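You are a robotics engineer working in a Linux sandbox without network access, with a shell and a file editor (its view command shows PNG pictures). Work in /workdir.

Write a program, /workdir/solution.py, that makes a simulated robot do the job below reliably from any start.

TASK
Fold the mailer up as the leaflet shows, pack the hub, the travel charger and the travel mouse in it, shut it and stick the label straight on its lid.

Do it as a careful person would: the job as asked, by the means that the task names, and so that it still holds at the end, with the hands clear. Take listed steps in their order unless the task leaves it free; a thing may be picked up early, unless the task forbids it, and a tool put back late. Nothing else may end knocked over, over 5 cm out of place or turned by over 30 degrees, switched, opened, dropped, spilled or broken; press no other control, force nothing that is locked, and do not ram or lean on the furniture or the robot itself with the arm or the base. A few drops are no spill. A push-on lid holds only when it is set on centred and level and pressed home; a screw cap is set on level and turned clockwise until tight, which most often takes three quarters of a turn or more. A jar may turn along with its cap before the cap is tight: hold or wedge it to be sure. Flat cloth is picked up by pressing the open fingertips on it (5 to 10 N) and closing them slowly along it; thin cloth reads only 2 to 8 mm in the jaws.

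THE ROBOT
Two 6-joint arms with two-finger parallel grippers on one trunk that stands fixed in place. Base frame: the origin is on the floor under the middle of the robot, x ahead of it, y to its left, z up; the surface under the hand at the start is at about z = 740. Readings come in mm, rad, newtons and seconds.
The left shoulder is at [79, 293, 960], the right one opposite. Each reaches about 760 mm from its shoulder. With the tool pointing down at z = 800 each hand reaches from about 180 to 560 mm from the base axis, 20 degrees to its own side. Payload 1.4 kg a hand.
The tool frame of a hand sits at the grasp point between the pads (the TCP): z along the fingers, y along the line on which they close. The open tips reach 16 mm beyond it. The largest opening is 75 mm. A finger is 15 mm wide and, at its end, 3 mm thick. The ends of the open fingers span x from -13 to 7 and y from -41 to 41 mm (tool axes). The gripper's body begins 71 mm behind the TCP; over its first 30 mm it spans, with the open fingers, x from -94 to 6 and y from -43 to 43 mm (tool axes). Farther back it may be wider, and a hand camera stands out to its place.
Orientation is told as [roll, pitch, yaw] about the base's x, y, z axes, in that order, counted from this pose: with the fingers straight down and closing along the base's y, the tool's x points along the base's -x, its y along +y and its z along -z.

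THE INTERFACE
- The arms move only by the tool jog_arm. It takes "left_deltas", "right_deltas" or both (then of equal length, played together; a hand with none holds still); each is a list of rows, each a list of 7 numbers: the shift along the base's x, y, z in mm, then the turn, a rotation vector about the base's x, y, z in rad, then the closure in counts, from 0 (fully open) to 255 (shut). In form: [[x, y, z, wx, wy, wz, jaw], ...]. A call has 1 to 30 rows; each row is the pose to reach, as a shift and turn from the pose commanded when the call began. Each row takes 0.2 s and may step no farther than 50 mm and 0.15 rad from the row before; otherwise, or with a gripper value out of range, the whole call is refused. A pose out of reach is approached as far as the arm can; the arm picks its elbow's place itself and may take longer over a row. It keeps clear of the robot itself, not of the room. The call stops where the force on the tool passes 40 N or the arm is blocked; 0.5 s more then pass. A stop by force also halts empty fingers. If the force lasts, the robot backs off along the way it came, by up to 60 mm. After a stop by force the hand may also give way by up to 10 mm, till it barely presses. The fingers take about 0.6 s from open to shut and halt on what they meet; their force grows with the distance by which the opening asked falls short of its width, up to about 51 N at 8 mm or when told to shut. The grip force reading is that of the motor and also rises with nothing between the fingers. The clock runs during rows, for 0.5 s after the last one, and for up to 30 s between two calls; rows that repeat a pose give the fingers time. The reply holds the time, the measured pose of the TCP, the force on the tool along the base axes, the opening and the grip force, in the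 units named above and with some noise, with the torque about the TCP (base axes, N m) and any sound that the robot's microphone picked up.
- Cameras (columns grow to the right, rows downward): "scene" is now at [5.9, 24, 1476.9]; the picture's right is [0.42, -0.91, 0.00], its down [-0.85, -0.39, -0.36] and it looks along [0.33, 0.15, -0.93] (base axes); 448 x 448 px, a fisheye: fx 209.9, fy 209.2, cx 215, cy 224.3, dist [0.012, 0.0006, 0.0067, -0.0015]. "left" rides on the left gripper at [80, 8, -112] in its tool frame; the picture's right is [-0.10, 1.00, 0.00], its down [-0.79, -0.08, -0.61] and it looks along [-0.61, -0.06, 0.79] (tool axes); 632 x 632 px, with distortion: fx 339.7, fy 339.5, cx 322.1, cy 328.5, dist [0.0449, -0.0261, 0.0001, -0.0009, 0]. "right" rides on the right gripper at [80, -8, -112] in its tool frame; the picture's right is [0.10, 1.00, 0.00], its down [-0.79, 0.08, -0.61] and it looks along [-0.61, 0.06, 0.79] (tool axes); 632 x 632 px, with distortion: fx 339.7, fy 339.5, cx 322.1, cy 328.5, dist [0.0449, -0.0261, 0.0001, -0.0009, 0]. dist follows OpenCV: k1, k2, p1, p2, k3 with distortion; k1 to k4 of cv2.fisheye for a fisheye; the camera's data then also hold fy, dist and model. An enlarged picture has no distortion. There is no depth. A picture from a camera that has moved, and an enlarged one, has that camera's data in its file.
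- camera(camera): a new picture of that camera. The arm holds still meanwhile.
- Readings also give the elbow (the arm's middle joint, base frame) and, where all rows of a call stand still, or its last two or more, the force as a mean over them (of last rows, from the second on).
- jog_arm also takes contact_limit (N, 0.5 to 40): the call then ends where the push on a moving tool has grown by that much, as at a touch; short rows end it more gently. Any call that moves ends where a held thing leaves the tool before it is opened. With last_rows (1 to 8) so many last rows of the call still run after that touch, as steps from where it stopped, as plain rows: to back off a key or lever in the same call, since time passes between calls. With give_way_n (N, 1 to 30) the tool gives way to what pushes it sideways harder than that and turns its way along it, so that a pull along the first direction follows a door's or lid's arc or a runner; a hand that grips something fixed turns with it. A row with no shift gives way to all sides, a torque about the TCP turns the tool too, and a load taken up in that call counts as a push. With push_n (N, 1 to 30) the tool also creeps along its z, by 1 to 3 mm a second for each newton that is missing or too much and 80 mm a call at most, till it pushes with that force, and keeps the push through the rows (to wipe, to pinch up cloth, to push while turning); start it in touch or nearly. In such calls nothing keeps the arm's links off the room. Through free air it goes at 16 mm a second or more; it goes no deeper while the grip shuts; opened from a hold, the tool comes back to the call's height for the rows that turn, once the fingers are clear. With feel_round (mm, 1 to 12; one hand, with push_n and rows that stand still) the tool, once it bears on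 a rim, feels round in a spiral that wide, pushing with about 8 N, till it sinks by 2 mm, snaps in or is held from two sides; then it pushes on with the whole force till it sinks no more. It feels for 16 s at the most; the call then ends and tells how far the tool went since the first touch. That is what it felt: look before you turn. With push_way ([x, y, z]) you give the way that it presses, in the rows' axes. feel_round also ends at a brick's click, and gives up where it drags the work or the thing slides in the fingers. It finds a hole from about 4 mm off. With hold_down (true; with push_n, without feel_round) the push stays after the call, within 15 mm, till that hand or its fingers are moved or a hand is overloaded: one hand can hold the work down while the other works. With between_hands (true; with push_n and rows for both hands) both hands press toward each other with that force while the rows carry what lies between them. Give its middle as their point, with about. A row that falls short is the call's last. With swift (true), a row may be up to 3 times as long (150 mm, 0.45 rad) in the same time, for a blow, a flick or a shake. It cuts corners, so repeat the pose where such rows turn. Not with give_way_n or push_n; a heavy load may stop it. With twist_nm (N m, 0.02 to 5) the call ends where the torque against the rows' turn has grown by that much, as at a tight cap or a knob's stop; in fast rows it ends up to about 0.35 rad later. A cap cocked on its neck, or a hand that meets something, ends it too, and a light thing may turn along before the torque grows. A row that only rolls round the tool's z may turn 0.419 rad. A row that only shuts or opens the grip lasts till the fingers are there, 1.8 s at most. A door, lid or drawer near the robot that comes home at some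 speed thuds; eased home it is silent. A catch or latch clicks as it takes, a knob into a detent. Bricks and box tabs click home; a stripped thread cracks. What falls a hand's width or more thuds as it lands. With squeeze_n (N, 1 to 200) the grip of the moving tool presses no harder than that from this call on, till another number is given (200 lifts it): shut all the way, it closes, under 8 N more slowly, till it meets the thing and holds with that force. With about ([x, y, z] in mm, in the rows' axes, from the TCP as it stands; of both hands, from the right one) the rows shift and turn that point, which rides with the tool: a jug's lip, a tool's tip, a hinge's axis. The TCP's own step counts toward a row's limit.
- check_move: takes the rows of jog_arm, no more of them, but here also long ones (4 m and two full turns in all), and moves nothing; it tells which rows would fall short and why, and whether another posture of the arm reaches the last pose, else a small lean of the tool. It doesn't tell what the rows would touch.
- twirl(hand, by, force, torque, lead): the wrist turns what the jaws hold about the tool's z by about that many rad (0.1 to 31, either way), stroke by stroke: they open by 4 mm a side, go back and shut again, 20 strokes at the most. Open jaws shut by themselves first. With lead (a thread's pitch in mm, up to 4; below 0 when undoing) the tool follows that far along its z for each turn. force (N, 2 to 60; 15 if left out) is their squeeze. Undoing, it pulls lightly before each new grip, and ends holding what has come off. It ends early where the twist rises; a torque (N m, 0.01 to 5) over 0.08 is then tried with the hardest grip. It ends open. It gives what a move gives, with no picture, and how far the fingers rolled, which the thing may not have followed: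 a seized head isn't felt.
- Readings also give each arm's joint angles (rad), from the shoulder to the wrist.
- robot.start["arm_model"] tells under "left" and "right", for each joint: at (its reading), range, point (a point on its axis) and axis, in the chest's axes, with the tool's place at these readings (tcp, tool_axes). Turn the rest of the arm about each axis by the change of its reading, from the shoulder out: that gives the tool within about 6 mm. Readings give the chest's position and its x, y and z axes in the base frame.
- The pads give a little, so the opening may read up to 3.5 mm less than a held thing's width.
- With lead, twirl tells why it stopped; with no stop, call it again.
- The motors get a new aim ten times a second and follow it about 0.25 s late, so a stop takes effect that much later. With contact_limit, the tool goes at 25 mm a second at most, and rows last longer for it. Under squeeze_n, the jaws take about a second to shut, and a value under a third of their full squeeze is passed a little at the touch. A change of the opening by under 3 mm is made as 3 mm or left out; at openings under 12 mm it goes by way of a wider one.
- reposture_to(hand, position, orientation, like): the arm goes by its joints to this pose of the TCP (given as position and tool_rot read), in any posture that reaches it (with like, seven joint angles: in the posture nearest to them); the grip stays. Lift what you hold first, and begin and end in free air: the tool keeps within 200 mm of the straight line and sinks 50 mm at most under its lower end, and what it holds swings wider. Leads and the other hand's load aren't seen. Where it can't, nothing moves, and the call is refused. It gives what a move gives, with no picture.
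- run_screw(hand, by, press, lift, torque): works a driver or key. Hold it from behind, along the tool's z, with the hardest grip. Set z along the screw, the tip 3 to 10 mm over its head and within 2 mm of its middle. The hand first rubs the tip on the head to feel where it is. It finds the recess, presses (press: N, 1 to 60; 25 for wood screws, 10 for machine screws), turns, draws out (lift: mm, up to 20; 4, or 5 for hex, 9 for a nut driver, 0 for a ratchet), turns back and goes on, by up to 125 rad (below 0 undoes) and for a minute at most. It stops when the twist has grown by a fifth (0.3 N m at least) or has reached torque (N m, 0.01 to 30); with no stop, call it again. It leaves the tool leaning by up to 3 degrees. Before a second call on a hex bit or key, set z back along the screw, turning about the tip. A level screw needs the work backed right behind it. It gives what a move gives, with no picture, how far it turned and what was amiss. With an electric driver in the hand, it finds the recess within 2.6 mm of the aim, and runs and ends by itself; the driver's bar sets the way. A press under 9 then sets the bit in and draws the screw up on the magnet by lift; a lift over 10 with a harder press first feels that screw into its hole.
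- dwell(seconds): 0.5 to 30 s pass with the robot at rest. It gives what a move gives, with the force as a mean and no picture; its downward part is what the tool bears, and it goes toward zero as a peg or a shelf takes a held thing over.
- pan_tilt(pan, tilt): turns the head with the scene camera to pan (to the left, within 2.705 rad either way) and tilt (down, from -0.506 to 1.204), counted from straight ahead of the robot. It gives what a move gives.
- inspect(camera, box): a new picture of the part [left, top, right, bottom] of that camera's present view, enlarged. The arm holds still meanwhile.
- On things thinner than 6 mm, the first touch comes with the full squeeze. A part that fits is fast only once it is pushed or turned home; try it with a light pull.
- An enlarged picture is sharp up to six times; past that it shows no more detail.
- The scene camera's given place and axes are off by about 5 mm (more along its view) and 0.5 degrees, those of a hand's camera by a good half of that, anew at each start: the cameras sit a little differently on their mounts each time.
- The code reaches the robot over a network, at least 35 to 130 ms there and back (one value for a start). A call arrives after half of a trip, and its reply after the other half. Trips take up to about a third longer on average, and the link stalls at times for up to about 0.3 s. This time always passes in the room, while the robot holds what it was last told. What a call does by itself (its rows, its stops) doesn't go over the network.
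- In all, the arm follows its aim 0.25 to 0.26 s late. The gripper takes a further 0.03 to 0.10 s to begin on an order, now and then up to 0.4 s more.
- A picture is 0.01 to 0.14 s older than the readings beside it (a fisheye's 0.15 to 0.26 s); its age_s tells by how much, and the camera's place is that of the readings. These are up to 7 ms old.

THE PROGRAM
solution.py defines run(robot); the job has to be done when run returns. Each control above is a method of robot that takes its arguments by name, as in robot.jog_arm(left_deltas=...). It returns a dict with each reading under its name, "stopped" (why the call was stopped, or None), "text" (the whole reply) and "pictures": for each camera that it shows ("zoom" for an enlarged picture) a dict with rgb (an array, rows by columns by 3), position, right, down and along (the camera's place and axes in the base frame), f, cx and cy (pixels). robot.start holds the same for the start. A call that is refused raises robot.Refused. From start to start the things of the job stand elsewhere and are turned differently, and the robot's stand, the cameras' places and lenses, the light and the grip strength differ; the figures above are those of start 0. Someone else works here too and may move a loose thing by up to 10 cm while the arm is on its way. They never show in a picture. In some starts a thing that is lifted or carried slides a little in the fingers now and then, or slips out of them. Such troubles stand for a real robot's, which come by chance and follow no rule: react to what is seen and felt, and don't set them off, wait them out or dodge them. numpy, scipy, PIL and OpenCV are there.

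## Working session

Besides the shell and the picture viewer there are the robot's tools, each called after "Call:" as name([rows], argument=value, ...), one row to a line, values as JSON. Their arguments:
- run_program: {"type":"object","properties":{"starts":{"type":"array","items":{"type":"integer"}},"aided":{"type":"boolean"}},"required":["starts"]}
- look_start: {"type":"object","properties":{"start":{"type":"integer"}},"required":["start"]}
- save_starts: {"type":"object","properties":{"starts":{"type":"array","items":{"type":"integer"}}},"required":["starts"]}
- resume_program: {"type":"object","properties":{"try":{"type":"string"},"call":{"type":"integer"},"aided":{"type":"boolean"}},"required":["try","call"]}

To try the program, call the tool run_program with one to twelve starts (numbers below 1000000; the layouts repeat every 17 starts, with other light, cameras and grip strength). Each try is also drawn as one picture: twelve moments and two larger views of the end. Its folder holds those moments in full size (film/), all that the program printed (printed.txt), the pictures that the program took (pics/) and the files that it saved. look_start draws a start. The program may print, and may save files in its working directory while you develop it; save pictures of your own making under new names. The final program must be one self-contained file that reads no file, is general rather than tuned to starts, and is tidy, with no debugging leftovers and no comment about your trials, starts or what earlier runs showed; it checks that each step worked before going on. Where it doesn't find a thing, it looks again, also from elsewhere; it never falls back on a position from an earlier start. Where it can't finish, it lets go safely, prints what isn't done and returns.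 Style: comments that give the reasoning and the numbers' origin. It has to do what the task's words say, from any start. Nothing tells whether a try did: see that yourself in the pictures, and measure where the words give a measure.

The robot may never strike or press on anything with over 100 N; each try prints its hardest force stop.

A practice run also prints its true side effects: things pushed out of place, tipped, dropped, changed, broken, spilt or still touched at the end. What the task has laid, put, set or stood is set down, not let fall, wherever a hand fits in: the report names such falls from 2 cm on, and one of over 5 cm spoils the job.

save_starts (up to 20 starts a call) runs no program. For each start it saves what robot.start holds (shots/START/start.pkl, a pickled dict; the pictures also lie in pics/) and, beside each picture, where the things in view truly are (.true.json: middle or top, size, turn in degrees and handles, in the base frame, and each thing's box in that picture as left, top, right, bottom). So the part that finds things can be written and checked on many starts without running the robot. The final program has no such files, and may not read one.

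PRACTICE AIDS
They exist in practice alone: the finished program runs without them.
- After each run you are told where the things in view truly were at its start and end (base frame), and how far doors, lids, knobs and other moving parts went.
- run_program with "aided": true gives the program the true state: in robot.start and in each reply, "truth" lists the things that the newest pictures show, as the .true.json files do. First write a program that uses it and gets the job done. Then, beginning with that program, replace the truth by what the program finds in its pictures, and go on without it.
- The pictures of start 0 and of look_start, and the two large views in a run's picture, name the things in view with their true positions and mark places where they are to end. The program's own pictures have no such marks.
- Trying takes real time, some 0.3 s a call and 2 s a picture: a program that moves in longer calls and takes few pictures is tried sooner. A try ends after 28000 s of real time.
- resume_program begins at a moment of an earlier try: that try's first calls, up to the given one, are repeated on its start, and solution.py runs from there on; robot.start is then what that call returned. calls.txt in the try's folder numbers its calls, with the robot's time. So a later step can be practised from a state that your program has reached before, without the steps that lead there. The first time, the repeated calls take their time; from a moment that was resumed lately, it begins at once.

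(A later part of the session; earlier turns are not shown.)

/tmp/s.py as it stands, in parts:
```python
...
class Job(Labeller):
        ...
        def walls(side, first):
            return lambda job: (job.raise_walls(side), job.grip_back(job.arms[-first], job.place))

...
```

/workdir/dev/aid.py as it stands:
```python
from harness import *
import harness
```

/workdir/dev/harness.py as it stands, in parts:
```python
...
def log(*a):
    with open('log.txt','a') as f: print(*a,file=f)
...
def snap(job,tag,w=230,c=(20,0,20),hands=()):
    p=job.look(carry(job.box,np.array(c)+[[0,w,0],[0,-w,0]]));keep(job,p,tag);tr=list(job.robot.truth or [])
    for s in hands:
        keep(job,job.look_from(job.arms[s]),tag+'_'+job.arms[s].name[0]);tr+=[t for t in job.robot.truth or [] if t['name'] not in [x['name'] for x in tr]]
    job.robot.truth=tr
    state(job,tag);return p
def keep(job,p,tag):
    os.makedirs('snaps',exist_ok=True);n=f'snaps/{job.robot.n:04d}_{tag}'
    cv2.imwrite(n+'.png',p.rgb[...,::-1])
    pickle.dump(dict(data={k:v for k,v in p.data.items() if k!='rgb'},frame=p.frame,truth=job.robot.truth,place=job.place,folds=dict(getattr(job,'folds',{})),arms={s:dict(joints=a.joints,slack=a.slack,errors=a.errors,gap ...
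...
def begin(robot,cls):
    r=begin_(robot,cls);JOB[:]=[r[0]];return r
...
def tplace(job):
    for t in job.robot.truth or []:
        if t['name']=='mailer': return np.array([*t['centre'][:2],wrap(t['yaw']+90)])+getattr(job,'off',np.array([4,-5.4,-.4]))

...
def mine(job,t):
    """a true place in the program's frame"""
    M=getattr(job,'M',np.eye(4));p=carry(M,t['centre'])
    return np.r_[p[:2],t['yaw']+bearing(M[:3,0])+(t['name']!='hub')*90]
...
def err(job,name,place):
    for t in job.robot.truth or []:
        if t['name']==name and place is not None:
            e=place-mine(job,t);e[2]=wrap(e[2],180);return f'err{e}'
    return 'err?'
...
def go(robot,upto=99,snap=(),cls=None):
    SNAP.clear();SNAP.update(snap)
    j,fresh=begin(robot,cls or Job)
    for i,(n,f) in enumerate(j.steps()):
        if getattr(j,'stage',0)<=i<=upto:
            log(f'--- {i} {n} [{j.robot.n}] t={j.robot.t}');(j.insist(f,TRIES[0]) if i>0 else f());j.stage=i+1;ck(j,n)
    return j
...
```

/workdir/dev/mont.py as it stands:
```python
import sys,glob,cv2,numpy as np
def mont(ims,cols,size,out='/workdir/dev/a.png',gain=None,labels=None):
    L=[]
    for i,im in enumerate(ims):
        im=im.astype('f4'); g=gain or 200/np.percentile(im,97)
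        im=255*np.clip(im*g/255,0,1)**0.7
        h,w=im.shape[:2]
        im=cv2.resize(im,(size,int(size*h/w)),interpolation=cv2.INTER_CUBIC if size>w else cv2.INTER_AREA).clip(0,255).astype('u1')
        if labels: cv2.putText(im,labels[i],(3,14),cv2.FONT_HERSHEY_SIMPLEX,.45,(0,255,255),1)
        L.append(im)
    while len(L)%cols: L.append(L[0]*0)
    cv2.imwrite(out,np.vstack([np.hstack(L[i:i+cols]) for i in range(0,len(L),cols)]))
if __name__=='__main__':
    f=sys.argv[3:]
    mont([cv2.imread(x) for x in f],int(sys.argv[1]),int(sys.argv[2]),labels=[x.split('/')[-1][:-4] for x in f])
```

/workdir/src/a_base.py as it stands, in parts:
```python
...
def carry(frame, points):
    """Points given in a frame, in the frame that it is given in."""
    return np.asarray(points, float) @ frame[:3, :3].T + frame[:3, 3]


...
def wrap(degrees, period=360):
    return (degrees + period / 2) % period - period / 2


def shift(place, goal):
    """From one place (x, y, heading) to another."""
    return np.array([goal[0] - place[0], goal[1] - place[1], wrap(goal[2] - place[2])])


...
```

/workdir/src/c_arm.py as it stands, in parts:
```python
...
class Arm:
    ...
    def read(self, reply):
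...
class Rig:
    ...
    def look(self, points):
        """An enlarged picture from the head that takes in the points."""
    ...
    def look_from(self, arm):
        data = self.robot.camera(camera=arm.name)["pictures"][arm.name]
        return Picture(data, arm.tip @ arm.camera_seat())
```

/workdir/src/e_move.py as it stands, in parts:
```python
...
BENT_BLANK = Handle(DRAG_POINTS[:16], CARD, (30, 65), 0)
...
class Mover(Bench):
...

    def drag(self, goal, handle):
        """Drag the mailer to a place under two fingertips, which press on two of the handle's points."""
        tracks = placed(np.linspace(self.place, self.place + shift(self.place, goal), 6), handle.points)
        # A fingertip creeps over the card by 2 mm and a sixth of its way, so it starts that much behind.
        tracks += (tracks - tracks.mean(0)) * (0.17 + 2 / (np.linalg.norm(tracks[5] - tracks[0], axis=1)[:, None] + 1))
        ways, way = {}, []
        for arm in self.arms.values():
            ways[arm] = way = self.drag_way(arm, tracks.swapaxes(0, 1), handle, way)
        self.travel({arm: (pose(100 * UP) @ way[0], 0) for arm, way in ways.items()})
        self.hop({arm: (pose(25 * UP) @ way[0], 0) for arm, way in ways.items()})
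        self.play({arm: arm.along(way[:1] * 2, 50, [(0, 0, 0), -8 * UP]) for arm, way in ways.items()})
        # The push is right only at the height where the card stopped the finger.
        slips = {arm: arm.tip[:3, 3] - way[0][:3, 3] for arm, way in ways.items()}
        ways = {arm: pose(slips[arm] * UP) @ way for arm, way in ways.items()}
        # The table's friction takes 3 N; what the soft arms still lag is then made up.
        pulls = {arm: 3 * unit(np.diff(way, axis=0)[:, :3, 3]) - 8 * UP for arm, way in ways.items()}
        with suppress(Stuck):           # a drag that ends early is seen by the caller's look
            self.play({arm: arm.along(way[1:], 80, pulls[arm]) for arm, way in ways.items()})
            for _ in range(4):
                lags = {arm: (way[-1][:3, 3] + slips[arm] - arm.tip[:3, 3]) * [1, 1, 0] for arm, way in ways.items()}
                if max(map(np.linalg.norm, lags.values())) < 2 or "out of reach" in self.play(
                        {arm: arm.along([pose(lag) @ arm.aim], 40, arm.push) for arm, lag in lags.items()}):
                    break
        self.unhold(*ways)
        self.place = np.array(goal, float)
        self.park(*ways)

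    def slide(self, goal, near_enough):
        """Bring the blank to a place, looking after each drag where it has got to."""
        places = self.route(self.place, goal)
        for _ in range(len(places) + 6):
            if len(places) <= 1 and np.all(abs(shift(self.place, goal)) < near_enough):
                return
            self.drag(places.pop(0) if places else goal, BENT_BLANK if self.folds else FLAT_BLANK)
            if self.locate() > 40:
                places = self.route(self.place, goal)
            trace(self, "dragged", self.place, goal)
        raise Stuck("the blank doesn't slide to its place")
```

```bash
cd /workdir && grep survey runs/127_start172/log.txt | cut -d'|' -f1 | cut -c1-170 | head -24; cat src/d_blank.py; sed -n 110,196p src/d_sight.py | grep -n "def fit_mailer" -A60
```

```text
[284] survey [229.1 -12.6   2.7] err[-2.4  0.5 -0.8] 0.99 back:30 
[289] survey [232.1 -12.1   3.3] err[-1.4  1.  -0.2] 0.99 floor:18 back:17 
[306] survey [319.  -52.  108.8] err[ 69.6 -47.  -64.7] 0.94 floor:22 back:12 
[307] survey [318.  -54.  109.6] err[ 68.6 -49.  -63.9] 0.93 floor:30 back:22 
[308] survey [321.  -53.  109.6] err[ 71.6 -48.  -63.9] 0.93 floor:24 back:17 
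[323] survey [354.3 -65.4  71.8] err[ 29.1 -75.1 -67.7] 0.92 floor:14 back:3 
[324] survey [350.3 -66.4  71.8] err[ 25.1 -76.1 -67.7] 0.92 floor:16 back:5 
[325] survey [354.3 -66.4  71.8] err[ 29.1 -76.1 -67.7] 0.92 floor:14 back:3 
[341] survey [357.1 -60.8  59.6] err[  2.9 -86.7 -62.9] 0.92 floor:10 back:3 
[357] survey [353.5 -33.7  28.6] err[-35.4 -75.  -64.9] 0.91 floor:4 back:-1 
[373] survey [351.   -9.    3.2] err[-67.  -51.6 -63.3] 0.90 floor:0 back:-2 
[389] survey [355.   -7.    1.6] err[-69.  -46.6 -62.9] 0.91 floor:0 back:-4 
[406] survey [354.  -19.    5.6] err[-71.  -60.6 -59.9] 0.90 floor:-2 back:-6 
[422] survey [360.    2.   -2.8] err[-74.  -40.7 -61.3] 0.90 floor:-4 back:-8 
[436] survey [355.5 -14.5   0. ] err[-70.6 -48.1 -61.5] 0.90 floor:-4 back:-7 
[453] survey [357.5 -20.    0.4] err[-69.6 -53.6 -61.1] 0.91 floor:-4 back:-10 
[466] survey [353.  -12.    1.6] err[-72.  -54.6 -59.9] 0.90 floor:-6 back:-12 

# ---------------------------------------------------------------- the flat blank as a gauge
# The blank's outline is large, flat and known, so a picture of it tells where the camera was.

CELL = 4.0                          # the table is mapped in cells of this size, over the arms' reach
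MAP_X, MAP_Y = np.arange(120, 800, CELL), np.arange(-680, 600, CELL)
# Logarithms of red/blue and red/green of the brown card, over those of the grey table.
CARD_TINT = np.array([0.52, 0.20])
# The corner of each open fingertip that is topmost in the hand camera's picture.
FINGER_ENDS = np.array([[5.5, -39.7, -0.3], [5.5, 39.7, -0.3]])


def grid(xs, ys, z):
    x, y = np.meshgrid(xs, ys, indexing="ij")
    return np.stack([x, y, np.full(x.shape, z)], -1)


def tints(logs):
    return np.stack([logs[..., 0] - logs[..., 2], logs[..., 0] - logs[..., 1]], -1)


def spot_blank(picture):
    """(x, y, heading) of the blank to a cell and a few degrees, and how much of it was seen."""
    tint = tints(picture.sample(picture.logs(), grid(MAP_X, MAP_Y, TABLE_Z)))
    middle = tint[(MAP_X > 320) & (MAP_X < 680)][:, abs(MAP_Y + 50) < 450].reshape(-1, 2)
    tint -= np.nanpercentile(middle, 35, axis=0)
    card = (np.linalg.norm((tint - CARD_TINT) / [0.28, 0.10], axis=-1) < 1).astype(np.float32)
    reach = int(310 / CELL)
    card = cv2.copyMakeBorder(card, reach, reach, reach, reach, cv2.BORDER_CONSTANT)
    best = (0.0, None)
    for heading in range(-180, 180, 3):
        corners = OUTLINE @ about(UP, heading)[:2, :2].T / CELL + reach
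        shape = cv2.fillPoly(np.zeros((2 * reach + 1,) * 2, np.float32), [corners[:, ::-1].round().astype(np.int32)], 1)
        # Card just outside the outline counts against a place.
        score = cv2.matchTemplate(card, (2 * shape - cv2.dilate(shape, np.ones((9, 9)))) / shape.sum(), cv2.TM_CCORR)
        i, j = np.unravel_index(score.argmax(), score.shape)
        if score[i, j] > best[0]:
            best = (score[i, j], np.array([MAP_X[i], MAP_Y[j], heading]))
    return best[1], best[0]


def find_outline(picture, logs, camera, reach):
    """Outline points of the blank, the pixels within reach where brown turns to grey, and the normals."""
    points, normals = edge_points(OUTLINE, 6.0)
    # Of a cut edge that faces the camera it is the lower rim that borders on the table.
    points[:, 2] = np.where(np.sum((camera[:3, 3] - points) * normals, 1) > 0, 0, CARD)
    at = picture.pixels(points, camera)
    along = picture.pixels(points + np.cross(UP, normals), camera) - at
    across = unit(np.c_[-along[:, 1], along[:, 0]])
    steps = np.arange(-reach - 4, reach + 4.1, 0.5)
    lines = np.moveaxis(at[:, None] + across[:, None] * steps[:, None], -1, 0)[::-1]
    brown = map_coordinates(logs[..., 0] - logs[..., 2], lines, order=1, cval=np.nan)
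    light = map_coordinates(logs[..., 1], lines, order=1)
    kernel = -np.arange(-8, 9) * np.exp(-np.arange(-8, 9) ** 2 / 12.5)
    drop = np.nan_to_num(sliding_window_view(brown, 17, 1) @ (kernel / kernel[:8].sum()))
    drop[light[:, 16:] < light[:, :-16] - 0.35] = 0         # that is the edge of a dark finger
    rows, top = np.arange(len(at)), drop.argmax(1).clip(1, drop.shape[1] - 2)
    before, peak, after = (drop[rows, top + k] for k in (-1, 0, 1))
    fine = 0.5 * (before - after) / (before - 2 * peak + after - 1e-9)
    good = (peak > 0.15) & (abs(fine) <= 0.6) & (before > 0) & (after > 0)
    # In the logarithms a blurred edge lies 0.3 pixels inside the card.
    found = at + across * (steps[top + 8] + fine / 2 + 0.3)[:, None]
    return points[good], found[good], across[good]


def fit_outline(picture, camera_for, spread, reaches):
    """Fit the numbers that camera_for turns into the camera's pose in the blank's frame.

    Returns them with the covariance of that pose, or None if the outline wasn't found."""
    logs, spread = picture.logs(), np.asarray(spread, float)
    numbers = np.zeros(len(spread))
    for reach in reaches:
        points, found, across = find_outline(picture, logs, camera_for(numbers), reach)
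        if len(points) < 70:                                # of some 250
            return None

        def misses(camera):
            return np.sum((picture.pixels(points, camera) - found) * across, 1)
        numbers = least_squares(lambda x: np.r_[misses(camera_for(x)), x / spread * reach ** 2 / 200], numbers,
                                loss="cauchy", f_scale=reach / 5, x_scale=spread, ftol=1e-4).x
    camera = camera_for(numbers)
    if np.median(abs(misses(camera))) > 0.6:
        return None
    slopes = np.array([(misses(camera @ nudge(step)) - misses(camera)) / 1e-4 for step in 1e-4 * np.eye(6)])
    return numbers, np.linalg.inv(slopes @ slopes.T) * 0.5 ** 2


def finger_end(picture, near):
    """The pixel at the top of the dark fingertip near the given one; None against a dark ground."""
    zoom, half = 4, 16
    left, top = int(near[0]) - half, int(near[1]) - half
    patch = picture.rgb[top:top + 2 * half + 8, left:left + 2 * half].mean(-1)
    patch = cv2.resize(patch, None, fx=zoom, fy=zoom, interpolation=cv2.INTER_CUBIC)
    dark, light = np.percentile(patch[-8 * zoom:], 10), np.percentile(patch, 60)
    if light < 1.6 * dark:
        return None
    _, blobs, stats, _ = cv2.connectedComponentsWithStats((patch < (dark + light) / 2).astype(np.uint8))
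    finger = 1 + stats[1:, cv2.CC_STAT_AREA].argmax()
    row = stats[finger, cv2.CC_STAT_TOP]
    columns = np.nonzero(blobs[row:row + 3 * zoom] == finger)[1]
    return np.array([left + (columns.mean() + 0.5) / zoom, top + row / zoom]) - 0.5 if row else None


def sight_blank(arm, picture, blank):
    """Learn about an arm's errors from its camera's picture of the blank, which lies at a known pose."""
    ends = [finger_end(picture, near) for near in picture.pixels(FINGER_ENDS, arm.camera_seat())]
    if all(end is not None for end in ends):
        arm.finger_ends.append(ends)
    guess = invert(blank) @ picture.frame
    # At first the camera may be off by 8 degrees, which is 48 pixels.
    reaches = (50, 40, 30, 20, 10, 5, 3, 3) if len(arm.sightings) < 3 else (20, 10, 5, 3, 3)
    fit = fit_outline(picture, lambda x: guess @ nudge(x), [10, 10, 10, 0.08, 0.08, 0.08], reaches)
    if fit is None:
        return
    # The model of the arm is itself good to 0.3 mm and a thousandth of a rad.
    weights = np.linalg.cholesky(np.linalg.inv(fit[1] + np.diag([0.3] * 3 + [0.001] * 3) ** 2)).T
    arm.sightings.append((arm.joints - arm.slack, invert(blank @ guess @ nudge(fit[0])), weights))

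    def misses(errors):
        seat, out = arm.camera_seat(errors), [(errors - USUAL) / SPREAD]
        for joints, into_camera, weight in arm.sightings:
            off = into_camera @ arm.tip_at(joints, errors) @ seat
            out.append(weight @ np.r_[off[:3, 3], off[2, 1], off[0, 2], off[1, 0]])
        if arm.finger_ends:
            out.append((picture.pixels(FINGER_ENDS, seat) - np.median(arm.finger_ends, 0)).ravel() / 0.3)
        return np.concatenate(out)
    arm.errors = least_squares(misses, arm.errors, loss="soft_l1", f_scale=2, x_scale=SPREAD, ftol=1e-3).x

73:def fit_mailer(picture, brown, place, folds, loose):
74-    """The place, and the angles of the loose panels, with which the mailer's silhouette covers the brown.
75-
76-    Also returns the share of it that does."""
77-    def state(x):
78-        turned = {name: folds.get(name, 0) + by for name, by in zip(loose, x[3:])}
79-        return place + x[:3] * [1, 1, 0.4], {**folds, **turned}
80-
81-    def score(x):
82-        # A panel whose angle doesn't show keeps the one expected.
83-        return brown[silhouette(picture, *state(x)) > 0].sum() - 2 * abs(x[3:]).sum()
84-    ways = np.eye(3 + len(loose))
85-    x = climb(score, np.r_[ways, -np.diff(ways[3:], axis=0)])       # next panels may turn against each other
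86-    covered = brown[silhouette(picture, *state(x)) > 0]
87-    return *state(x), np.sum(covered > 0) / max(np.sum(covered != 0), 0.3 * len(covered), 1)
```

```bash
cd /workdir && grep -n "def " src/e_bench.py; sed -n '/def find_blank/,/def gauge/p' src/e_bench.py | head -90
```

```text
10:def mirrored(side, yaw, lean=0.0, toward=0.0):
18:    def __init__(self, robot):
29:    def box(self):
32:    def park(self, *arms):
36:    def rise(self, *arms, height=100.0):
49:    def overview(self):
52:    def look_at_blank(self):
55:    def gauge_head(self):
62:        def head(x):
70:    def find_blank(self):
86:    def show_blank(self, arm):
104:    def gauge(self):
126:    def measure_edge(self):
135:    def tiles(self):
140:    def views(self, tiles=None):
157:    def look_down(self, arm, place, yaw=0.0):
163:    def seek(self, name, tiles=None):
178:    def chart(self):
203:    def heights_but(self, name=None):
210:    def locate(self):
219:    def survey(self, *loose):
    def find_blank(self):
        """Measure where the flat blank lies now, and return how far that is from where it was."""
        before = self.place
        for anew in (False, True, True):
            if anew:
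                self.park(*self.arms.values())
                place, seen = spot_blank(self.overview())
                self.place = place if seen > 0.4 else before
            picture = self.look_at_blank()
            fit = fit_outline(picture, lambda x: invert(on_table(*(self.place + x))) @ picture.frame,
                              [30, 30, 10], (20, 12, 6, 3, 3))
            if fit is not None:
                self.place = self.place + fit[0]
                return np.linalg.norm(shift(before, self.place) * [1, 1, 3])
        raise Stuck("the blank can't be found")

    def show_blank(self, arm):
        """Show the blank to a hand's camera from several sides."""
        middle = carry(self.box, [50, 0, 0])
        for view in GAUGE_VIEWS:
            axes = mirrored(arm.side, *view)
            # The fingers leave the picture free around 20 degrees off the tool's axis.
            sight = axes @ [-sin(20), 0, cos(20)]
            place = middle - 320 * sight - axes @ arm.camera_seat()[:3, 3]
            place = np.clip(place, [230, -300, TABLE_Z + 130], [520, 300, TABLE_Z + 220])
            home = np.r_[arm.points[0, :2] + [250, -arm.side * 150], place[2]]
            for share in (0, 0.25, 0.5, 0.75):
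                joints = arm.posture(pose(place + share * (home - place), axes))
                if joints is not None and arm.leeway(joints) > 0.01:
                    plan = arm.swing(joints, FULL_OPENING)
                    self.play({arm: plan + plan[-1:] * 3})
                    sight_blank(arm, self.look_from(arm), self.box)
                    break

    def gauge(self):
```

```bash
cd /workdir && sed -n 1,54p src/e_bench.py; sed -n 200,232p src/e_bench.py; sed -n '/^def brownness/,/^def fit_mailer/p' src/d_sight.py; grep -n "survey(\|locate(" src/*.py | cut -c1-150; cd runs/127_start172/snaps; python ../../../dev/mont.py 3 448 0289_survey.png 0306_survey.png 0389_survey.png
```

```text
# ---------------------------------------------------------------- looking round

# (yaw, lean, toward) of the right hand for its pictures of the blank; the left one mirrors them.
# They span the postures in which the hands then work.
GAUGE_VIEWS = [(20, 10, 40), (-45, 20, 40), (-20, 35, 90), (45, 40, 80), (95, 30, 100), (135, 15, 60),
               (80, 30, 10), (10, 35, 0)]


def mirrored(side, yaw, lean=0.0, toward=0.0):
    """Axes given for the right hand, for the hand of either side."""
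    return hand(-side * yaw, lean, -side * toward)


class Bench(Rig):
    """Gauging the arms, and keeping track of what lies where."""

    def __init__(self, robot):
        super().__init__(robot)
        self.place = None               # x, y and heading of the mailer
        self.folds = {}                 # the angle of each of its panels
        self.things = {}                # x, y and heading of the goods and of the label
        self.ground = None              # the table's colour to the head camera
        self.edge = None                # x of its front edge
        self.spots = None               # the places on it where goods can lie, and where the label can
        self.heights = None             # map of what stands on it and has to stay

    @property
    def box(self):
        return on_table(*self.place)

    def park(self, *arms):
        self.rise(*arms)
        self.play({arm: arm.swing(PARKED, FULL_OPENING) for arm in arms})

    def rise(self, *arms, height=100.0):
        """Lift hands over the things on the table; those that are far out come nearer as they rise."""
        plans = {}
        for arm in arms:
            lack, way = TABLE_Z + height - arm.aim[2, 3], (arm.points[0] - arm.aim[:3, 3]) * [1, 1, 0]
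            for nearer in (0, 0.4, 1) if lack > 5 else ():
                target = pose(lack * (UP + nearer * unit(way))) @ arm.aim
                if arm.solve(target, arm.goal)[1] < 1:
                    plans[arm] = arm.along([target], 180)
                    break
        if plans:
            self.play(plans)

    def overview(self):
        return self.look(grid(MAP_X[[15, -1]], MAP_Y[[15, -5]], TABLE_Z))

    def look_at_blank(self):
        return self.look(carry(self.box, np.c_[OUTLINE * 1.1, np.zeros(len(OUTLINE))]))

        feeder = patch(placed(self.things["label"], FEEDER))
        self.heights = np.maximum(fixed * np.where(small, LOW, TALL), TALL * feeder)

    def heights_but(self, name=None):
        """The map of heights with the goods in it but one, a little widened."""
        heights = self.heights
        for other in set(GOODS) & set(self.things) - {name}:
            heights = np.maximum(heights, (GOODS_HEIGHT + 5) * patch(footprint(other, self.things[other])))
        return cv2.dilate(heights, disc(4))

    def locate(self):
        """Look for the mailer in the shape that it has by now; returns how far it has moved."""
        if not self.folds:
            return self.find_blank()
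        if self.folds["back"] < 75:
            return self.survey(*(name for name in ("floor", "back") if name in self.folds))
        unlatched = [side for side in SIDES if 0 < self.folds.get(("inner", side), 0) < 90]
        return self.survey("lid", *((name, side) for side in unlatched for name in ("outer", "rim")))

    def survey(self, *loose):
        """Measure the mailer's place, and the angles of the panels named; returns how far it has moved."""
        before, folds = self.place, self.folds
        for margin in (40, 160, 40, 40):
            frames = panel_frames(self.box, folds)
            corners = np.vstack([carry(frames[name], np.pad(PANELS[name][3], ((0, 0), (0, 1)))) for name in PANELS])
            picture = self.look(np.r_[corners + [margin, margin, 0], corners - [margin, margin, 0]])
            brown = brownness(picture, self.ground, self.edge, self.arms.values())
            last, (self.place, self.folds, covered) = self.place, fit_mailer(picture, brown, self.place, folds, loose)
            trace(self, "survey", picture, loose, covered)
            # The label covers a third of what is seen of the shut box.
            if margin < 100 and covered > 0.55 and np.linalg.norm(shift(last, self.place) * [1, 1, 3]) < 25:
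                return np.linalg.norm(shift(before, self.place) * [1, 1, 2])
        raise Stuck("the mailer isn't to be seen as it should be")
def brownness(picture, ground, edge=None, arms=()):
    """1 where a picture shows card, -1 where it doesn't, and 0 where an arm or a dark finger may hide some."""
    image = colours(picture, 0.6) - ground
    share = image[..., 1:] @ CARD_TINT / (CARD_TINT @ CARD_TINT)
    # Card seen at a grazing angle keeps only 0.4 of its tint, so an edge lies at half of what is near.
    half = np.clip(cv2.blur(cv2.dilate(share, np.ones((7, 7))), (5, 5)) / 2, 0.2, 0.5)
    brown = np.where(share > 2.5, -1, np.clip(2 * share / half - 2, -1, 1))     # beyond 2.5 it is orange
    hidden = cv2.dilate(((image[..., 0] < -0.75) & (share < 0.1)).astype(np.uint8), np.ones((5, 5)))
    for middle, radius in (ball for arm in arms for ball in arm_balls(arm)):
        depth = carry(invert(picture.frame), middle)[2]
        cv2.circle(hidden, picture.pixels(middle).astype(int).tolist(), int(picture.data["f"] * radius / depth), 1, -1)
    if edge:
        # The room's floor beyond the table's edge is brownish too, and the robot's plate hides all up to x = 190.
        beyond = np.c_[rectangle(50, max(edge + 3, 190), -600, 600), [TABLE_Z] * 4]
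        cv2.fillConvexPoly(hidden, np.int32(picture.pixels(beyond)), 1)
    return np.where(hidden, 0, brown).astype(np.float32)


def silhouette(picture, place, folds):
    frames = panel_frames(on_table(*place), folds)
    shape = np.zeros(picture.rgb.shape[:2], np.uint8)
    for name, (_, _, _, corners) in PANELS.items():
        slab = np.c_[np.r_[corners, corners], np.repeat([0, CARD], len(corners))]
        hull = cv2.convexHull(np.int32(16 * picture.pixels(carry(frames[name], slab))))
        cv2.fillConvexPoly(shape, hull, 1, shift=4)
    return shape


def fit_mailer(picture, brown, place, folds, loose):
src/e_bench.py:210:    def locate(self):
src/e_bench.py:215:            return self.survey(*(name for name in ("floor", "back") if name in self.folds))
src/e_bench.py:217:        return self.survey("lid", *((name, side) for side in unlatched for name in ("outer", "rim")))
src/e_bench.py:219:    def survey(self, *loose):
src/e_move.py:129:                    self.locate()
src/e_move.py:297:            if self.locate() > 40:
src/e_pack.py:200:        self.survey("lid")
src/e_pack.py:215:        self.survey("lid")
src/f_fold.py:113:        self.survey("back")
src/f_fold.py:213:        self.survey("lid")
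src/f_fold.py:222:            self.survey("lid")
src/f_fold.py:386:        self.survey("lid")
src/f_fold.py:400:        self.survey("lid")
src/g_shut.py:82:                self.survey("lid", "tuck", ("wing", side))
src/g_shut.py:104:            self.survey("lid")
src/g_shut.py:168:        self.survey()
src/h_label.py:156:            self.survey()
src/h_label.py:162:        self.survey()
src/h_label.py:174:        self.survey()
src/i_job.py:77:        self.locate()
```

View /workdir/dev/a.png

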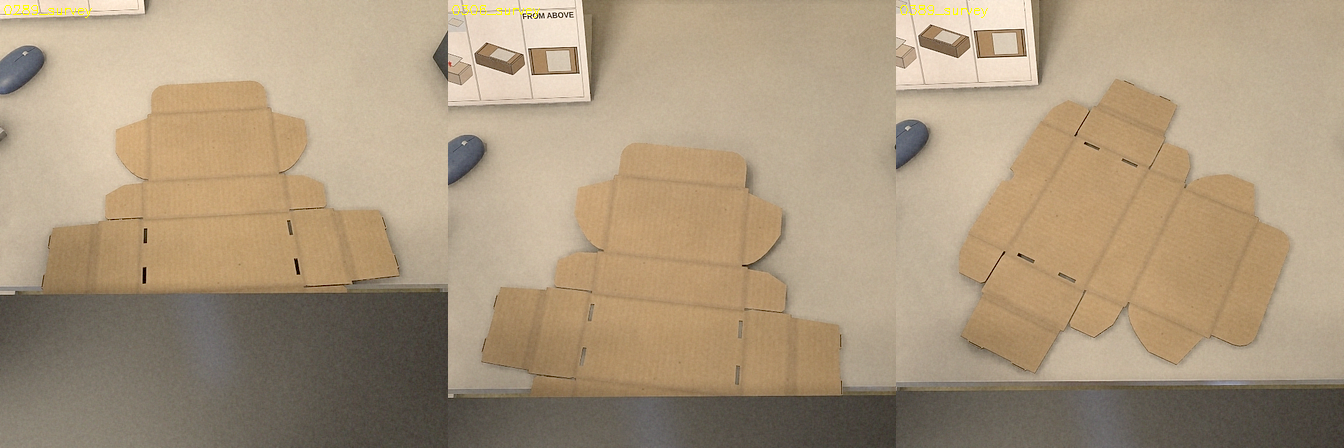

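```bash
cd /workdir && python - <<'EOF'
import glob,re,numpy as np
from collections import defaultdict
C=defaultdict(list)
for f in sorted(glob.glob('runs/*/log.txt')):
    run=int(f[5:8])
    if run<98: continue
    L=open(f).read().split('\n');st=None;first=None;lastp=None;n=0;fl=None
    for l in L:
        m=re.match(r'--- (\d+)',l)
        if m: st=int(m[1])
        m=re.match(r'\[(\d+)\] survey \[(.*?)\] err(\S*?\[.*?\]|\?) ([\d.]+) ?(.*?) ?\|',l)
        if m:
            if not f.startswith('runs/127_start172'): C[st,'floor' in m[5]].append((float(m[4]),f[5:-8],m[1]))
            if st==2: lastp=m[2].split();fl=m[5]
        m=re.match(r'\[(\d+)\] dragged \[(.*?)\] \[(.*?)\]',l)
        if m and st==3:
            n+=1
            if first is None: first=(np.array(m[2].split(),float)-np.array(m[3].split(),float)).round()
    if first is not None and (n>2 or np.abs(first).max()>20): print(f[5:-8],lastp,fl,first,n)
for k in sorted(C): v=sorted(C[k]);print(k,len(v),v[:3],v[len(v)//20][0],v[len(v)//2][0])
EOF
sed -n 290,306p runs/127_start172/calls.txt | tr '\n' ';'; sed -n '/^def climb/,/^$/p' src/a_base.py
```

```text
098_start73 ['236.3', '-8.2', '-3.3'] floor:16 back:15 [-27.  -9.   1.] 2
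102_start116 ['237.', '-28.4', '1.2'] floor:22 back:22 [-66. -12.   1.] 2
105_start107 ['230.3', '-9.8', '-0.1'] floor:6 back:21 [-13. -10.   1.] 3
105_start110 ['232.7', '-9.8', '1.7'] floor:6 back:22 [-86.   6.  -1.] 2
107_start121 ['234.1', '-8.9', '0.4'] floor:6 back:20 [-34. -14.  15.] 3
107_start122 ['230.1', '-11.5', '2.5'] floor:4 back:14 [-40. -16.  18.] 3
107_start124 ['232.8', '-7.4', '-3.'] floor:0 back:15 [-53.   4. -13.] 3
107_start133 ['243.6', '-42.3', '0.4'] floor:2 back:16 [-34. -31.   7.] 2
110_start107 ['225.5', '-10.3', '-1.5'] floor:22 back:22 [-27. -11.  11.] 2
110_start114 ['203.3', '-20.1', '-0.4'] floor:7 back:22 [-112.   -9.   -2.] 6
110_start130 ['278.1', '-8.3', '1.'] floor:1 back:16 [-45. -12.  14.] 3
110_start141 ['237.', '-11.8', '-1.1'] floor:7 back:22 [-26.  -8.   7.] 2
110_start148 ['200.1', '-131.4', '1.5'] floor:9 back:24 [-119.  -89.   -4.] 3
117_start128 ['240.', '-12.8', '0.'] floor:2 back:16 [-42. -16.  16.] 4
117_start138 ['232.5', '-10.4', '0.7'] floor:6 back:22 [-46.  16. -18.] 3
117_start144 ['231.6', '-12.8', '2.6'] floor:18 back:18 [-45. -17.  18.] 2
127_start155 ['237.3', '-10.1', '0.3'] floor:18 back:17 [-53.  18. -18.] 5
127_start165 ['200.8', '-19.5', '0.6'] floor:6 back:22 [-114.  -12.    1.] 3
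127_start167 ['244.9', '-31.3', '0.'] floor:19 back:19 [-54.  -2.  -8.] 2
127_start172 ['232.1', '-12.1', '3.3'] floor:18 back:17 [-34. -43. 110.] 9
127_start182 ['202.', '-11.3', '-0.1'] floor:-0 back:15 [-114.    0.   -5.] 3
290 399.9 s dwell;291 400.2 s check_move;292 400.3 s check_move;293 403.2 s jog_arm;294 404.6 s jog_arm;295 405.6 s jog_arm;296 406.6 s jog_arm;297 408.4 s jog_arm;298 411.1 s jog_arm;299 412.1 s jog_arm;300 413.1 s jog_arm;301 413.9 s jog_arm;302 414.8 s jog_arm;303 416.4 s jog_arm;304 417.4 s jog_arm;305 420.0 s jog_arm;306 420.1 s inspect;def climb(score, ways):
    """The numbers near zero that score highest, sought along the ways in ever shorter steps."""
    x = np.zeros(ways.shape[1])
    best = score(x)
    for step in (16, 8, 4, 2, 1, 0.5):
        before = None
        while before != best:
            before = best
            for way in np.r_[ways, -ways] * step:
                while (tried := score(x + way)) > best:
                    x, best = x + way, tried
    return x
Traceback (most recent call last):
  File "<stdin>", line 20, in <module>
TypeError: '<' not supported between instances of 'NoneType' and 'int'
```

```bash
cd /workdir && grep -E "^---|#|trouble|dragged|note|label" runs/127_start155/log.txt | sed -E 's/ (L[A-Za-z]+|R[A-Za-z]+)[=~]-?[0-9]+//g' | grep -v -E "heard|left the tool" | cut -c1-190
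```

```text
--- 0 finding the things [0] t=0.0
[55] seek label (0.62,[ 488.  -441.1   19.1]) err[-0.8  1.4 -0. ]
--- 1 making room [56] t=90.1
[157] note -1 -1 (223.00,[239.5 -10.    0. ]) (50.00,[355. -10.   0.]) (0.00,[355. -10.   0.]) (65.00,[355. -10.  -5.]) (15.00,[355. -10.  -5.])
--- 2 opening the blank [235] t=296.9
[251] dragged [373.3  27.1 -78.4] [239.5 -10.    0. ]
   # 264 stopped in row 5 (left hand): the force on the tool passed its limit at 52 N (the readings are from after the stop); the commanded pose is now the measured one
[270] dragged [318.8  18.5 -41.5] [239.5 -10.    0. ]
   # 283 left hand out of reach, approached as far as the arm can: row 2 (row 2: the arm would meet the robot's body; short by 14.0 mm and 0.052 rad)
[288] dragged [228.4  -5.6  -5.2] [239.5 -10.    0. ]
[302] dragged [224.7  -6.9  -5.2] [239.5 -10.    0. ]
[304] note tight right [ 234.2 -193.7] [ 273.2 -195.1] 65
[318] dragged [227.4  -7.8  -4.1] [239.5 -10.    0. ]
[334] dragged [238.3 -10.6  -0.5] [239.5 -10.    0. ]
--- 3 the front and back walls [355] t=474.9
[370] dragged [302.   8. -18.] [355. -10.   0.]
[388] dragged [320.5   0.5 -11.4] [355. -10.   0.]
[403] dragged [320.5   0.5 -11.4] [355. -10.   0.]
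[419] dragged [343.5  -9.   -3.4] [355. -10.   0.]
[432] dragged [351.5 -10.5  -1.2] [355. -10.   0.]
--- 4 the first side wall [468] t=674.1
--- 5 the second side wall [509] t=772.1
--- 6 moving the tray [547] t=860.8
--- 7 packing the hub [548] t=862.0
--- 8 packing the travel charger [576] t=902.8
--- 9 packing the travel mouse [603] t=940.2
--- 10 the lid's flaps [630] t=976.1
--- 11 shutting the lid [681] t=1107.1
[682] note charger 59
--- 12 the label [705] t=1161.9
[708] label [-15.3 -44.1   2.1] 0.03 true [ 160.8 -421.8   74. ] 23.0
[717] seek label (0.62,[ 488.  -441.1   19.1]) err[-0.8  1.4 -0. ]
[727] note (-1,0,55,15.00) [375.  30.  15.]
[754] note (-1,0,55,15.00) [392.   48.5  20.6]
[758] sight label 0.46 [-0.8 -1.   0.4] err[-1.6  0.4  0.4]
[771] label 0.00 1.00 0.99 true [  8.5 -22.5 105. ] 6.0
[800] label [  1.2 -21.9  -1. ] 0.96 true [ -1.  -22.1  60. ] -1.0
CHECKPOINT the label 127_start155 801
```

```bash
cd /workdir && python - <<'EOF'
import glob,re,numpy as np
from collections import defaultdict
C=defaultdict(list)
for f in sorted(glob.glob('runs/*/log.txt')):
    run=int(f[5:8])
    if run<98 or f.startswith('runs/127_start172'): continue
    st=-1
    for l in open(f).read().split('\n'):
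        m=re.match(r'--- (\d+)',l)
        if m: st=int(m[1])
        m=re.match(r'\[(\d+)\] survey \[(.*?)\] err(\S*?\[.*?\]|\?) ([\d.]+) ?(.*?) ?\|',l)
        if m: C[st,'floor' in m[5]].append((float(m[4]),f[5:-8],m[1]))
for k in sorted(C): v=sorted(C[k]);print(k,len(v),v[:2],v[len(v)//20][0],v[len(v)//2][0])
EOF
cat > solution.py <<'EOF'
import sys;sys.path.insert(0,'/workdir/dev')
from aid import *
class J(Job):
    def play(self,plans,**o):
        r=super().play(plans,**o)
        if any(a.push[2]<0 for a in plans):
            p=self.look(carry(self.box,np.array([60,0,20])+[[0,300,0],[0,-300,0]]));keep(self,p,'d');T=tplace(self)
            for a in plans: keep(self,self.look_from(a),'d'+a.name[0]);T=tplace(self) if T is None else T
            log(self.robot.n,T,*[f'{a.name[0]} {a.tip[:3,3]} off {(a.tip-a.aim)[:3,3]} F{a.force.round()}' for a in plans])
        return r
@safe
def run(robot):
    j,_=begin(robot,J);log(j.edge,j.place)
    j.drag(j.stations.walls,BENT_BLANK);snap(j,'after')
EOF
```

```text
(-1, False) 2 [(0.97, '106_start114', '371'), (0.97, '106_start114', '374')] 0.97 0.97
(2, False) 77 [(0.98, '098_start71', '215'), (0.98, '098_start73', '247')] 0.98 0.99
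(2, True) 77 [(0.99, '098_start68', '221'), (0.99, '098_start69', '195')] 0.99 0.99
(3, False) 81 [(0.91, '107_start107', '358'), (0.91, '107_start107', '359')] 0.97 0.98
(3, True) 180 [(0.97, '102_start116', '244'), (0.97, '105_start107', '390')] 0.98 0.99
(4, False) 223 [(0.95, '098_start72', '363'), (0.95, '098_start74', '269')] 0.97 0.98
(5, False) 241 [(0.88, '098_start74', '343'), (0.89, '098_start74', '313')] 0.97 0.99
(6, False) 70 [(0.97, '102_start114', '427'), (0.97, '102_start116', '367')] 0.97 0.99
(7, False) 246 [(0.87, '098_start74', '370'), (0.89, '098_start74', '359')] 0.92 0.98
(8, False) 230 [(0.82, '098_start74', '398'), (0.86, '102_start114', '487')] 0.87 0.92
(9, False) 218 [(0.77, '098_start74', '414'), (0.81, '098_start74', '425')] 0.86 0.88
(10, False) 377 [(0.66, '098_start74', '455'), (0.73, '098_start74', '450')] 0.84 0.86
(11, False) 76 [(0.84, '109_start122', '580'), (0.96, '098_start69', '470')] 0.96 0.97
(12, False) 170 [(0.62, '107_start129', '576'), (0.65, '098_start69', '540')] 0.65 0.97
```

Call:
resume_program(try="127_start172", call=290, aided=true)

```text
start 172: the program ran to its end; ended at 421 s after 33 calls; force stops 2, the hardest at 45 N; side effects: none; picture: runs/128_start172/film.png
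truly, at the start (base frame, mm): mailer middle [435.0, 22.0, 741.0], turned 164.0 degrees; hub middle [351.0, 223.0, 748.0], turned -82.0 degrees; mailer inside top [434.0, 18.0, 743.0], turned 164.0 degrees; travel charger middle [322.0, -295.0, 751.0], turned -152.0 degrees; travel mouse middle [535.0, 249.0, 752.0], turned -135.0 degrees; label middle [488.0, -443.0, 815.0], turned -71.0 degrees; orange clip caddy middle [290.0, 350.0, 759.0], turned -84.0 degrees; mailer right lid wing middle [280.0, -111.0, 741.0], turned to 0.0 degrees (shut 90.0, open 0.0); mailer lid middle [389.0, -141.0, 741.0], turned to -0.0 degrees (shut 90.0, open 0.0); mailer tuck flap middle [367.0, -217.0, 741.0], turned to -0.0 degrees (shut 90.0, open 0.0); mailer right back ear middle [292.0, -25.0, 741.0], turned to 0.0 degrees (shut 90.0, open 0.0); mailer back wall middle [412.0, -60.0, 741.0], turned to -0.0 degrees (shut 90.0, open 0.0); mailer left lid wing middle [497.0, -172.0, 741.0], turned to 0.0 degrees (shut 90.0, open 0.0); mailer right outer wall middle [308.0, 57.0, 741.0], turned to -0.0 degrees (shut 90.0, open 0.0); mailer right wall top middle [277.0, 66.0, 741.0], turned to 0.0 degrees (shut 90.0, open 0.0); mailer right inner wall middle [247.0, 74.0, 741.0], turned to 0.0 degrees (shut 90.0, open 0.0)
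truly, at the end (base frame, mm): mailer middle [235.0, -10.0, 742.0], turned -87.0 degrees; hub middle [445.0, 346.0, 748.0], turned 48.0 degrees; mailer inside top [239.0, -9.0, 743.0], turned -87.0 degrees; travel charger middle [292.0, -388.0, 751.0], turned -152.0 degrees; travel mouse middle [536.0, 298.0, 752.0], turned -129.0 degrees; label middle [488.0, -443.0, 815.0], turned -71.0 degrees; orange clip caddy middle [290.0, 350.0, 759.0], turned -84.0 degrees; mailer right inner wall middle [244.0, -204.0, 742.0], turned to 0.0 degrees (shut 90.0, open 0.0); mailer left inner wall middle [227.0, 185.0, 742.0], turned to 0.1 degrees (shut 90.0, open 0.0); mailer right wall top middle [243.0, -173.0, 742.0], turned to -0.0 degrees (shut 90.0, open 0.0); label feeder middle [524.0, -430.0, 777.0], turned -71.0 degrees; mailer left wall top middle [228.0, 154.0, 742.0], turned to -0.0 degrees (shut 90.0, open 0.0); mailer right outer wall middle [241.0, -141.0, 742.0], turned to -0.0 degrees (shut 90.0, open 0.0); mailer right front ear middle [157.0, -138.0, 742.0], turned to 0.1 degrees (shut 90.0, open 0.0); mailer left outer wall middle [230.0, 122.0, 742.0], turned to 0.0 degrees (shut 90.0, open 0.0); mailer right back ear middle [325.0, -130.0, 742.0], turned to 0.0 degrees (shut 90.0, open 0.0)
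truly, parts that move: mailer right lid wing turns from 90 (shut) to 0 (open) degrees: 0 at the start, 0 to 0.1 on the way, 0 at the end; mailer lid turns from 90 (shut) to 0 (open) degrees: -0 at the start, -0 to -0 on the way, 0 at the end; mailer tuck flap turns from 90 (shut) to 0 (open) degrees: -0 at the start, -0 to -0 on the way, 0 at the end; mailer right back ear turns from 90 (shut) to 0 (open) degrees: 0 at the start, 0 to 0 on the way, 0 at the end; mailer back wall turns from 90 (shut) to 0 (open) degrees: -0 at the start, -0 to -0 on the way, -0 at the end; mailer left lid wing turns from 90 (shut) to 0 (open) degrees: 0 at the start, 0 to 0 on the way, 0 at the end; mailer right outer wall turns from 90 (shut) to 0 (open) degrees: -0 at the start, -0 to -0 on the way, -0 at the end; mailer right wall top turns from 90 (shut) to 0 (open) degrees: 0 at the start, 0 to 0 on the way, -0 at the end
```

```bash
cd /workdir && cut -c1-220 runs/128_start172/log.txt; ls runs/128_start172/snaps/*.png | xargs -n1 basename | tr '\n' ' '
```

```text
RESUMED /workdir/ck/127_start172_290_t399.9.pkl 396.8
195.0 [232.1 -12.1   3.3]
   # 297 stopped in row 4 (right hand): the force on the tool passed its limit at 45 N (the readings are from after the stop); the commanded pose is now the measured one
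303 [239.  -15.4   2.6] l [227.  160.2 750.9] off [-12.  -14.    8.1] F[-0. -1. -0.] r [ 256.1 -185.   753.8] off [-6.1 10.1 11. ] F[-1. -1.  0.]
307 [239.  -15.4   2.6] l [395.3 159.8 757.1] off [ -2.1 -15.3   6.2] F[-3.  2.  1.] r [ 400.3 -180.2  760.7] off [ 4.8 14.8  6.9] F[-2. -1.  0.]
311 [239.  -15.4   2.6] l [384.1 164.3 756.5] off [ -3.3 -12.    5.6] F[ 3. -1. -2.] r [ 385.7 -186.2  759.5] off [ 1.1 13.5  5.7] F[ 3.  2. -2.]
315 [239.  -15.4   2.6] l [387.3 160.  757.6] off [ -1.3 -13.1   6.7] F[-2.  2.  0.] r [ 391.  -184.1  761. ] off [ 2.7 14.3  7.2] F[-2.  0. -0.]
319 [239.  -15.4   2.6] l [384.5 160.9 756.3] off [ -2.2 -13.2   5.4] F[ 2. -0. -0.] r [ 389.4 -184.7  760.3] off [ 2.6 14.5  6.5] F[ 3.  2. -1.]
[323] after: box 235,-10,742 h3 B~0 F~-0
0301_d.png 0302_dl.png 0303_dr.png 0305_d.png 0306_dl.png 0307_dr.png 0309_d.png 0310_dl.png 0311_dr.png 0313_d.png 0314_dl.png 0315_dr.png 0317_d.png 0318_dl.png 0319_dr.png 0323_after.png 
```

```bash
cd /workdir && sed -n 255,302p runs/128_start172/calls.txt | tr '\n' ';'; echo; echo; sed -n 255,290p runs/127_start172/calls.txt | tr '\n' ';'; cd runs/128_start172/snaps; python ../../../dev/mont.py 3 448 0301_d.png 0302_dl.png 0303_dr.png
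```

```text
255 342.4 s jog_arm;256 344.3 s jog_arm;257 347.9 s jog_arm;258 349.8 s jog_arm;259 350.8 s jog_arm;260 351.9 s jog_arm;261 352.9 s jog_arm;262 353.9 s jog_arm;263 354.8 s jog_arm;264 354.9 s reposture_to;265 355.7 s jog_arm;266 356.7 s jog_arm;267 359.9 s jog_arm;268 359.9 s inspect;269 362.0 s jog_arm;270 366.0 s jog_arm;271 367.1 s jog_arm;272 368.1 s jog_arm;273 369.1 s jog_arm;274 370.5 s jog_arm;275 370.6 s inspect;276 370.7 s camera;277 373.9 s jog_arm;278 376.1 s jog_arm;279 377.7 s jog_arm;280 378.7 s jog_arm;281 381.0 s jog_arm;282 382.8 s jog_arm;283 385.4 s dwell;284 385.5 s inspect;285 388.1 s jog_arm;286 390.1 s jog_arm;287 391.1 s jog_arm;288 395.3 s jog_arm;289 395.4 s inspect;290 396.8 s dwell;291 396.9 s check_move;292 397.1 s check_move;293 399.9 s jog_arm;294 401.4 s jog_arm;295 402.4 s jog_arm;296 403.4 s jog_arm;297 405.2 s jog_arm;298 406.0 s reposture_to;299 406.8 s reposture_to;300 408.2 s jog_arm;301 408.3 s inspect;302 408.4 s camera;

255 342.4 s jog_arm;256 344.3 s jog_arm;257 347.9 s jog_arm;258 349.8 s jog_arm;259 350.8 s jog_arm;260 351.9 s jog_arm;261 352.9 s jog_arm;262 353.9 s jog_arm;263 354.9 s jog_arm;264 355.8 s reposture_to;265 357.8 s jog_arm;266 358.9 s jog_arm;267 361.7 s jog_arm;268 361.8 s inspect;269 363.8 s jog_arm;270 368.4 s jog_arm;271 369.5 s jog_arm;272 370.5 s jog_arm;273 371.9 s jog_arm;274 373.3 s jog_arm;275 373.4 s inspect;276 373.5 s camera;277 376.8 s jog_arm;278 379.0 s jog_arm;279 380.6 s jog_arm;280 381.6 s jog_arm;281 383.9 s jog_arm;282 385.7 s jog_arm;283 388.3 s dwell;284 388.4 s inspect;285 391.0 s jog_arm;286 393.0 s jog_arm;287 394.0 s jog_arm;288 398.4 s jog_arm;289 398.6 s inspect;290 399.9 s dwell;
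```

View /workdir/dev/a.png

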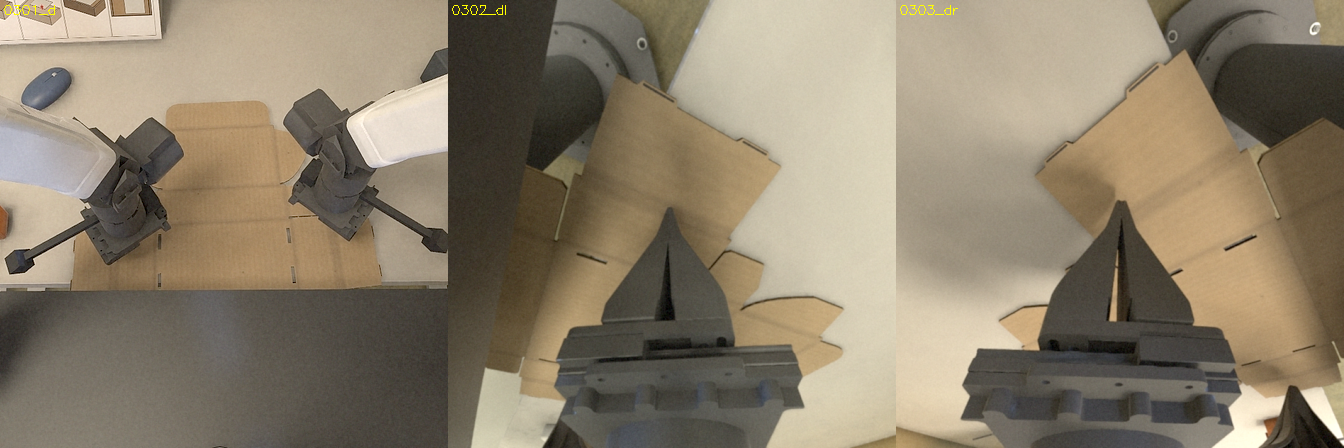

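```bash
cd /workdir && cat dev/ed.py && cat > solution.py <<'EOF'
import sys;sys.path.insert(0,'/workdir/dev')
from aid import *
import textwrap,harness
S=open('/workdir/src/e_move.py').read();S=textwrap.dedent(S[S.index('    def drag(self'):S.index('    def slide(self')])
def variant(press,pull):
    G=dict(Job.drag.__globals__);exec(S.replace('-8 * UP',f'-{press} * UP').replace('- 8 * UP',f'- {press} * UP').replace('3 * unit',f'{pull} * unit'),G);return G['drag']
class J(Job):
    def play(self,plans,**o):
        r=super().play(plans,**o)
        if getattr(self,'verbose',0) and any(a.push[2]<0 for a in plans):
            self.verbose-=1;log('     ',*[f'{a.name[0]} {(a.tip[:3,3]-TABLE_Z*UP).round(1)} off {(a.tip-a.aim)[:3,3]} F{a.force.round()}' for a in plans])
        return r
@safe
def run(robot):
    j=go(robot,upto=2,cls=J);home=j.stations.opening+[3,0,0];out=home+[115,0,0];out[1]=j.stations.walls[1]
    for press,pull in((8,3),(13,6),(8,1),(13,3),(8,6)):
        j.verbose=2;log('EXP',press,pull,j.place);variant(press,pull)(j,out,BENT_BLANK);snap(j,'after');j.place=mine(j,[t for t in j.robot.truth if t['name']=='mailer'][0]);j.place[2]=wrap(j.place[2]);log('   miss',shift(out,j.place))
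        j.drag(home,BENT_BLANK);snap(j,'after');j.place=mine(j,[t for t in j.robot.truth if t['name']=='mailer'][0]);j.place[2]=wrap(j.place[2])
EOF
```

```text
def sub(p,a,b,n=1):
    p='/workdir/src/'+p+'.py' if '/' not in p else p
    s=open(p).read();assert a in s,(p,a);open(p,'w').write(s.replace(a,b) if n==0 else s.replace(a,b,n))
def redef(p,name,new):
    """replace a whole def (method or function)"""
    import re
    p='/workdir/src/'+p+'.py';s=open(p).read();m=re.search(r'^( *)def '+name+r'\(.*\n(?:(?:\1 +.*)?\n)*',s,re.M);assert m,name
    body=m[0].rstrip('\n');open(p,'w').write(s[:m.start()]+new.strip('\n')+(m[0][len(body):] if new.strip() else '')+s[m.end():])
```

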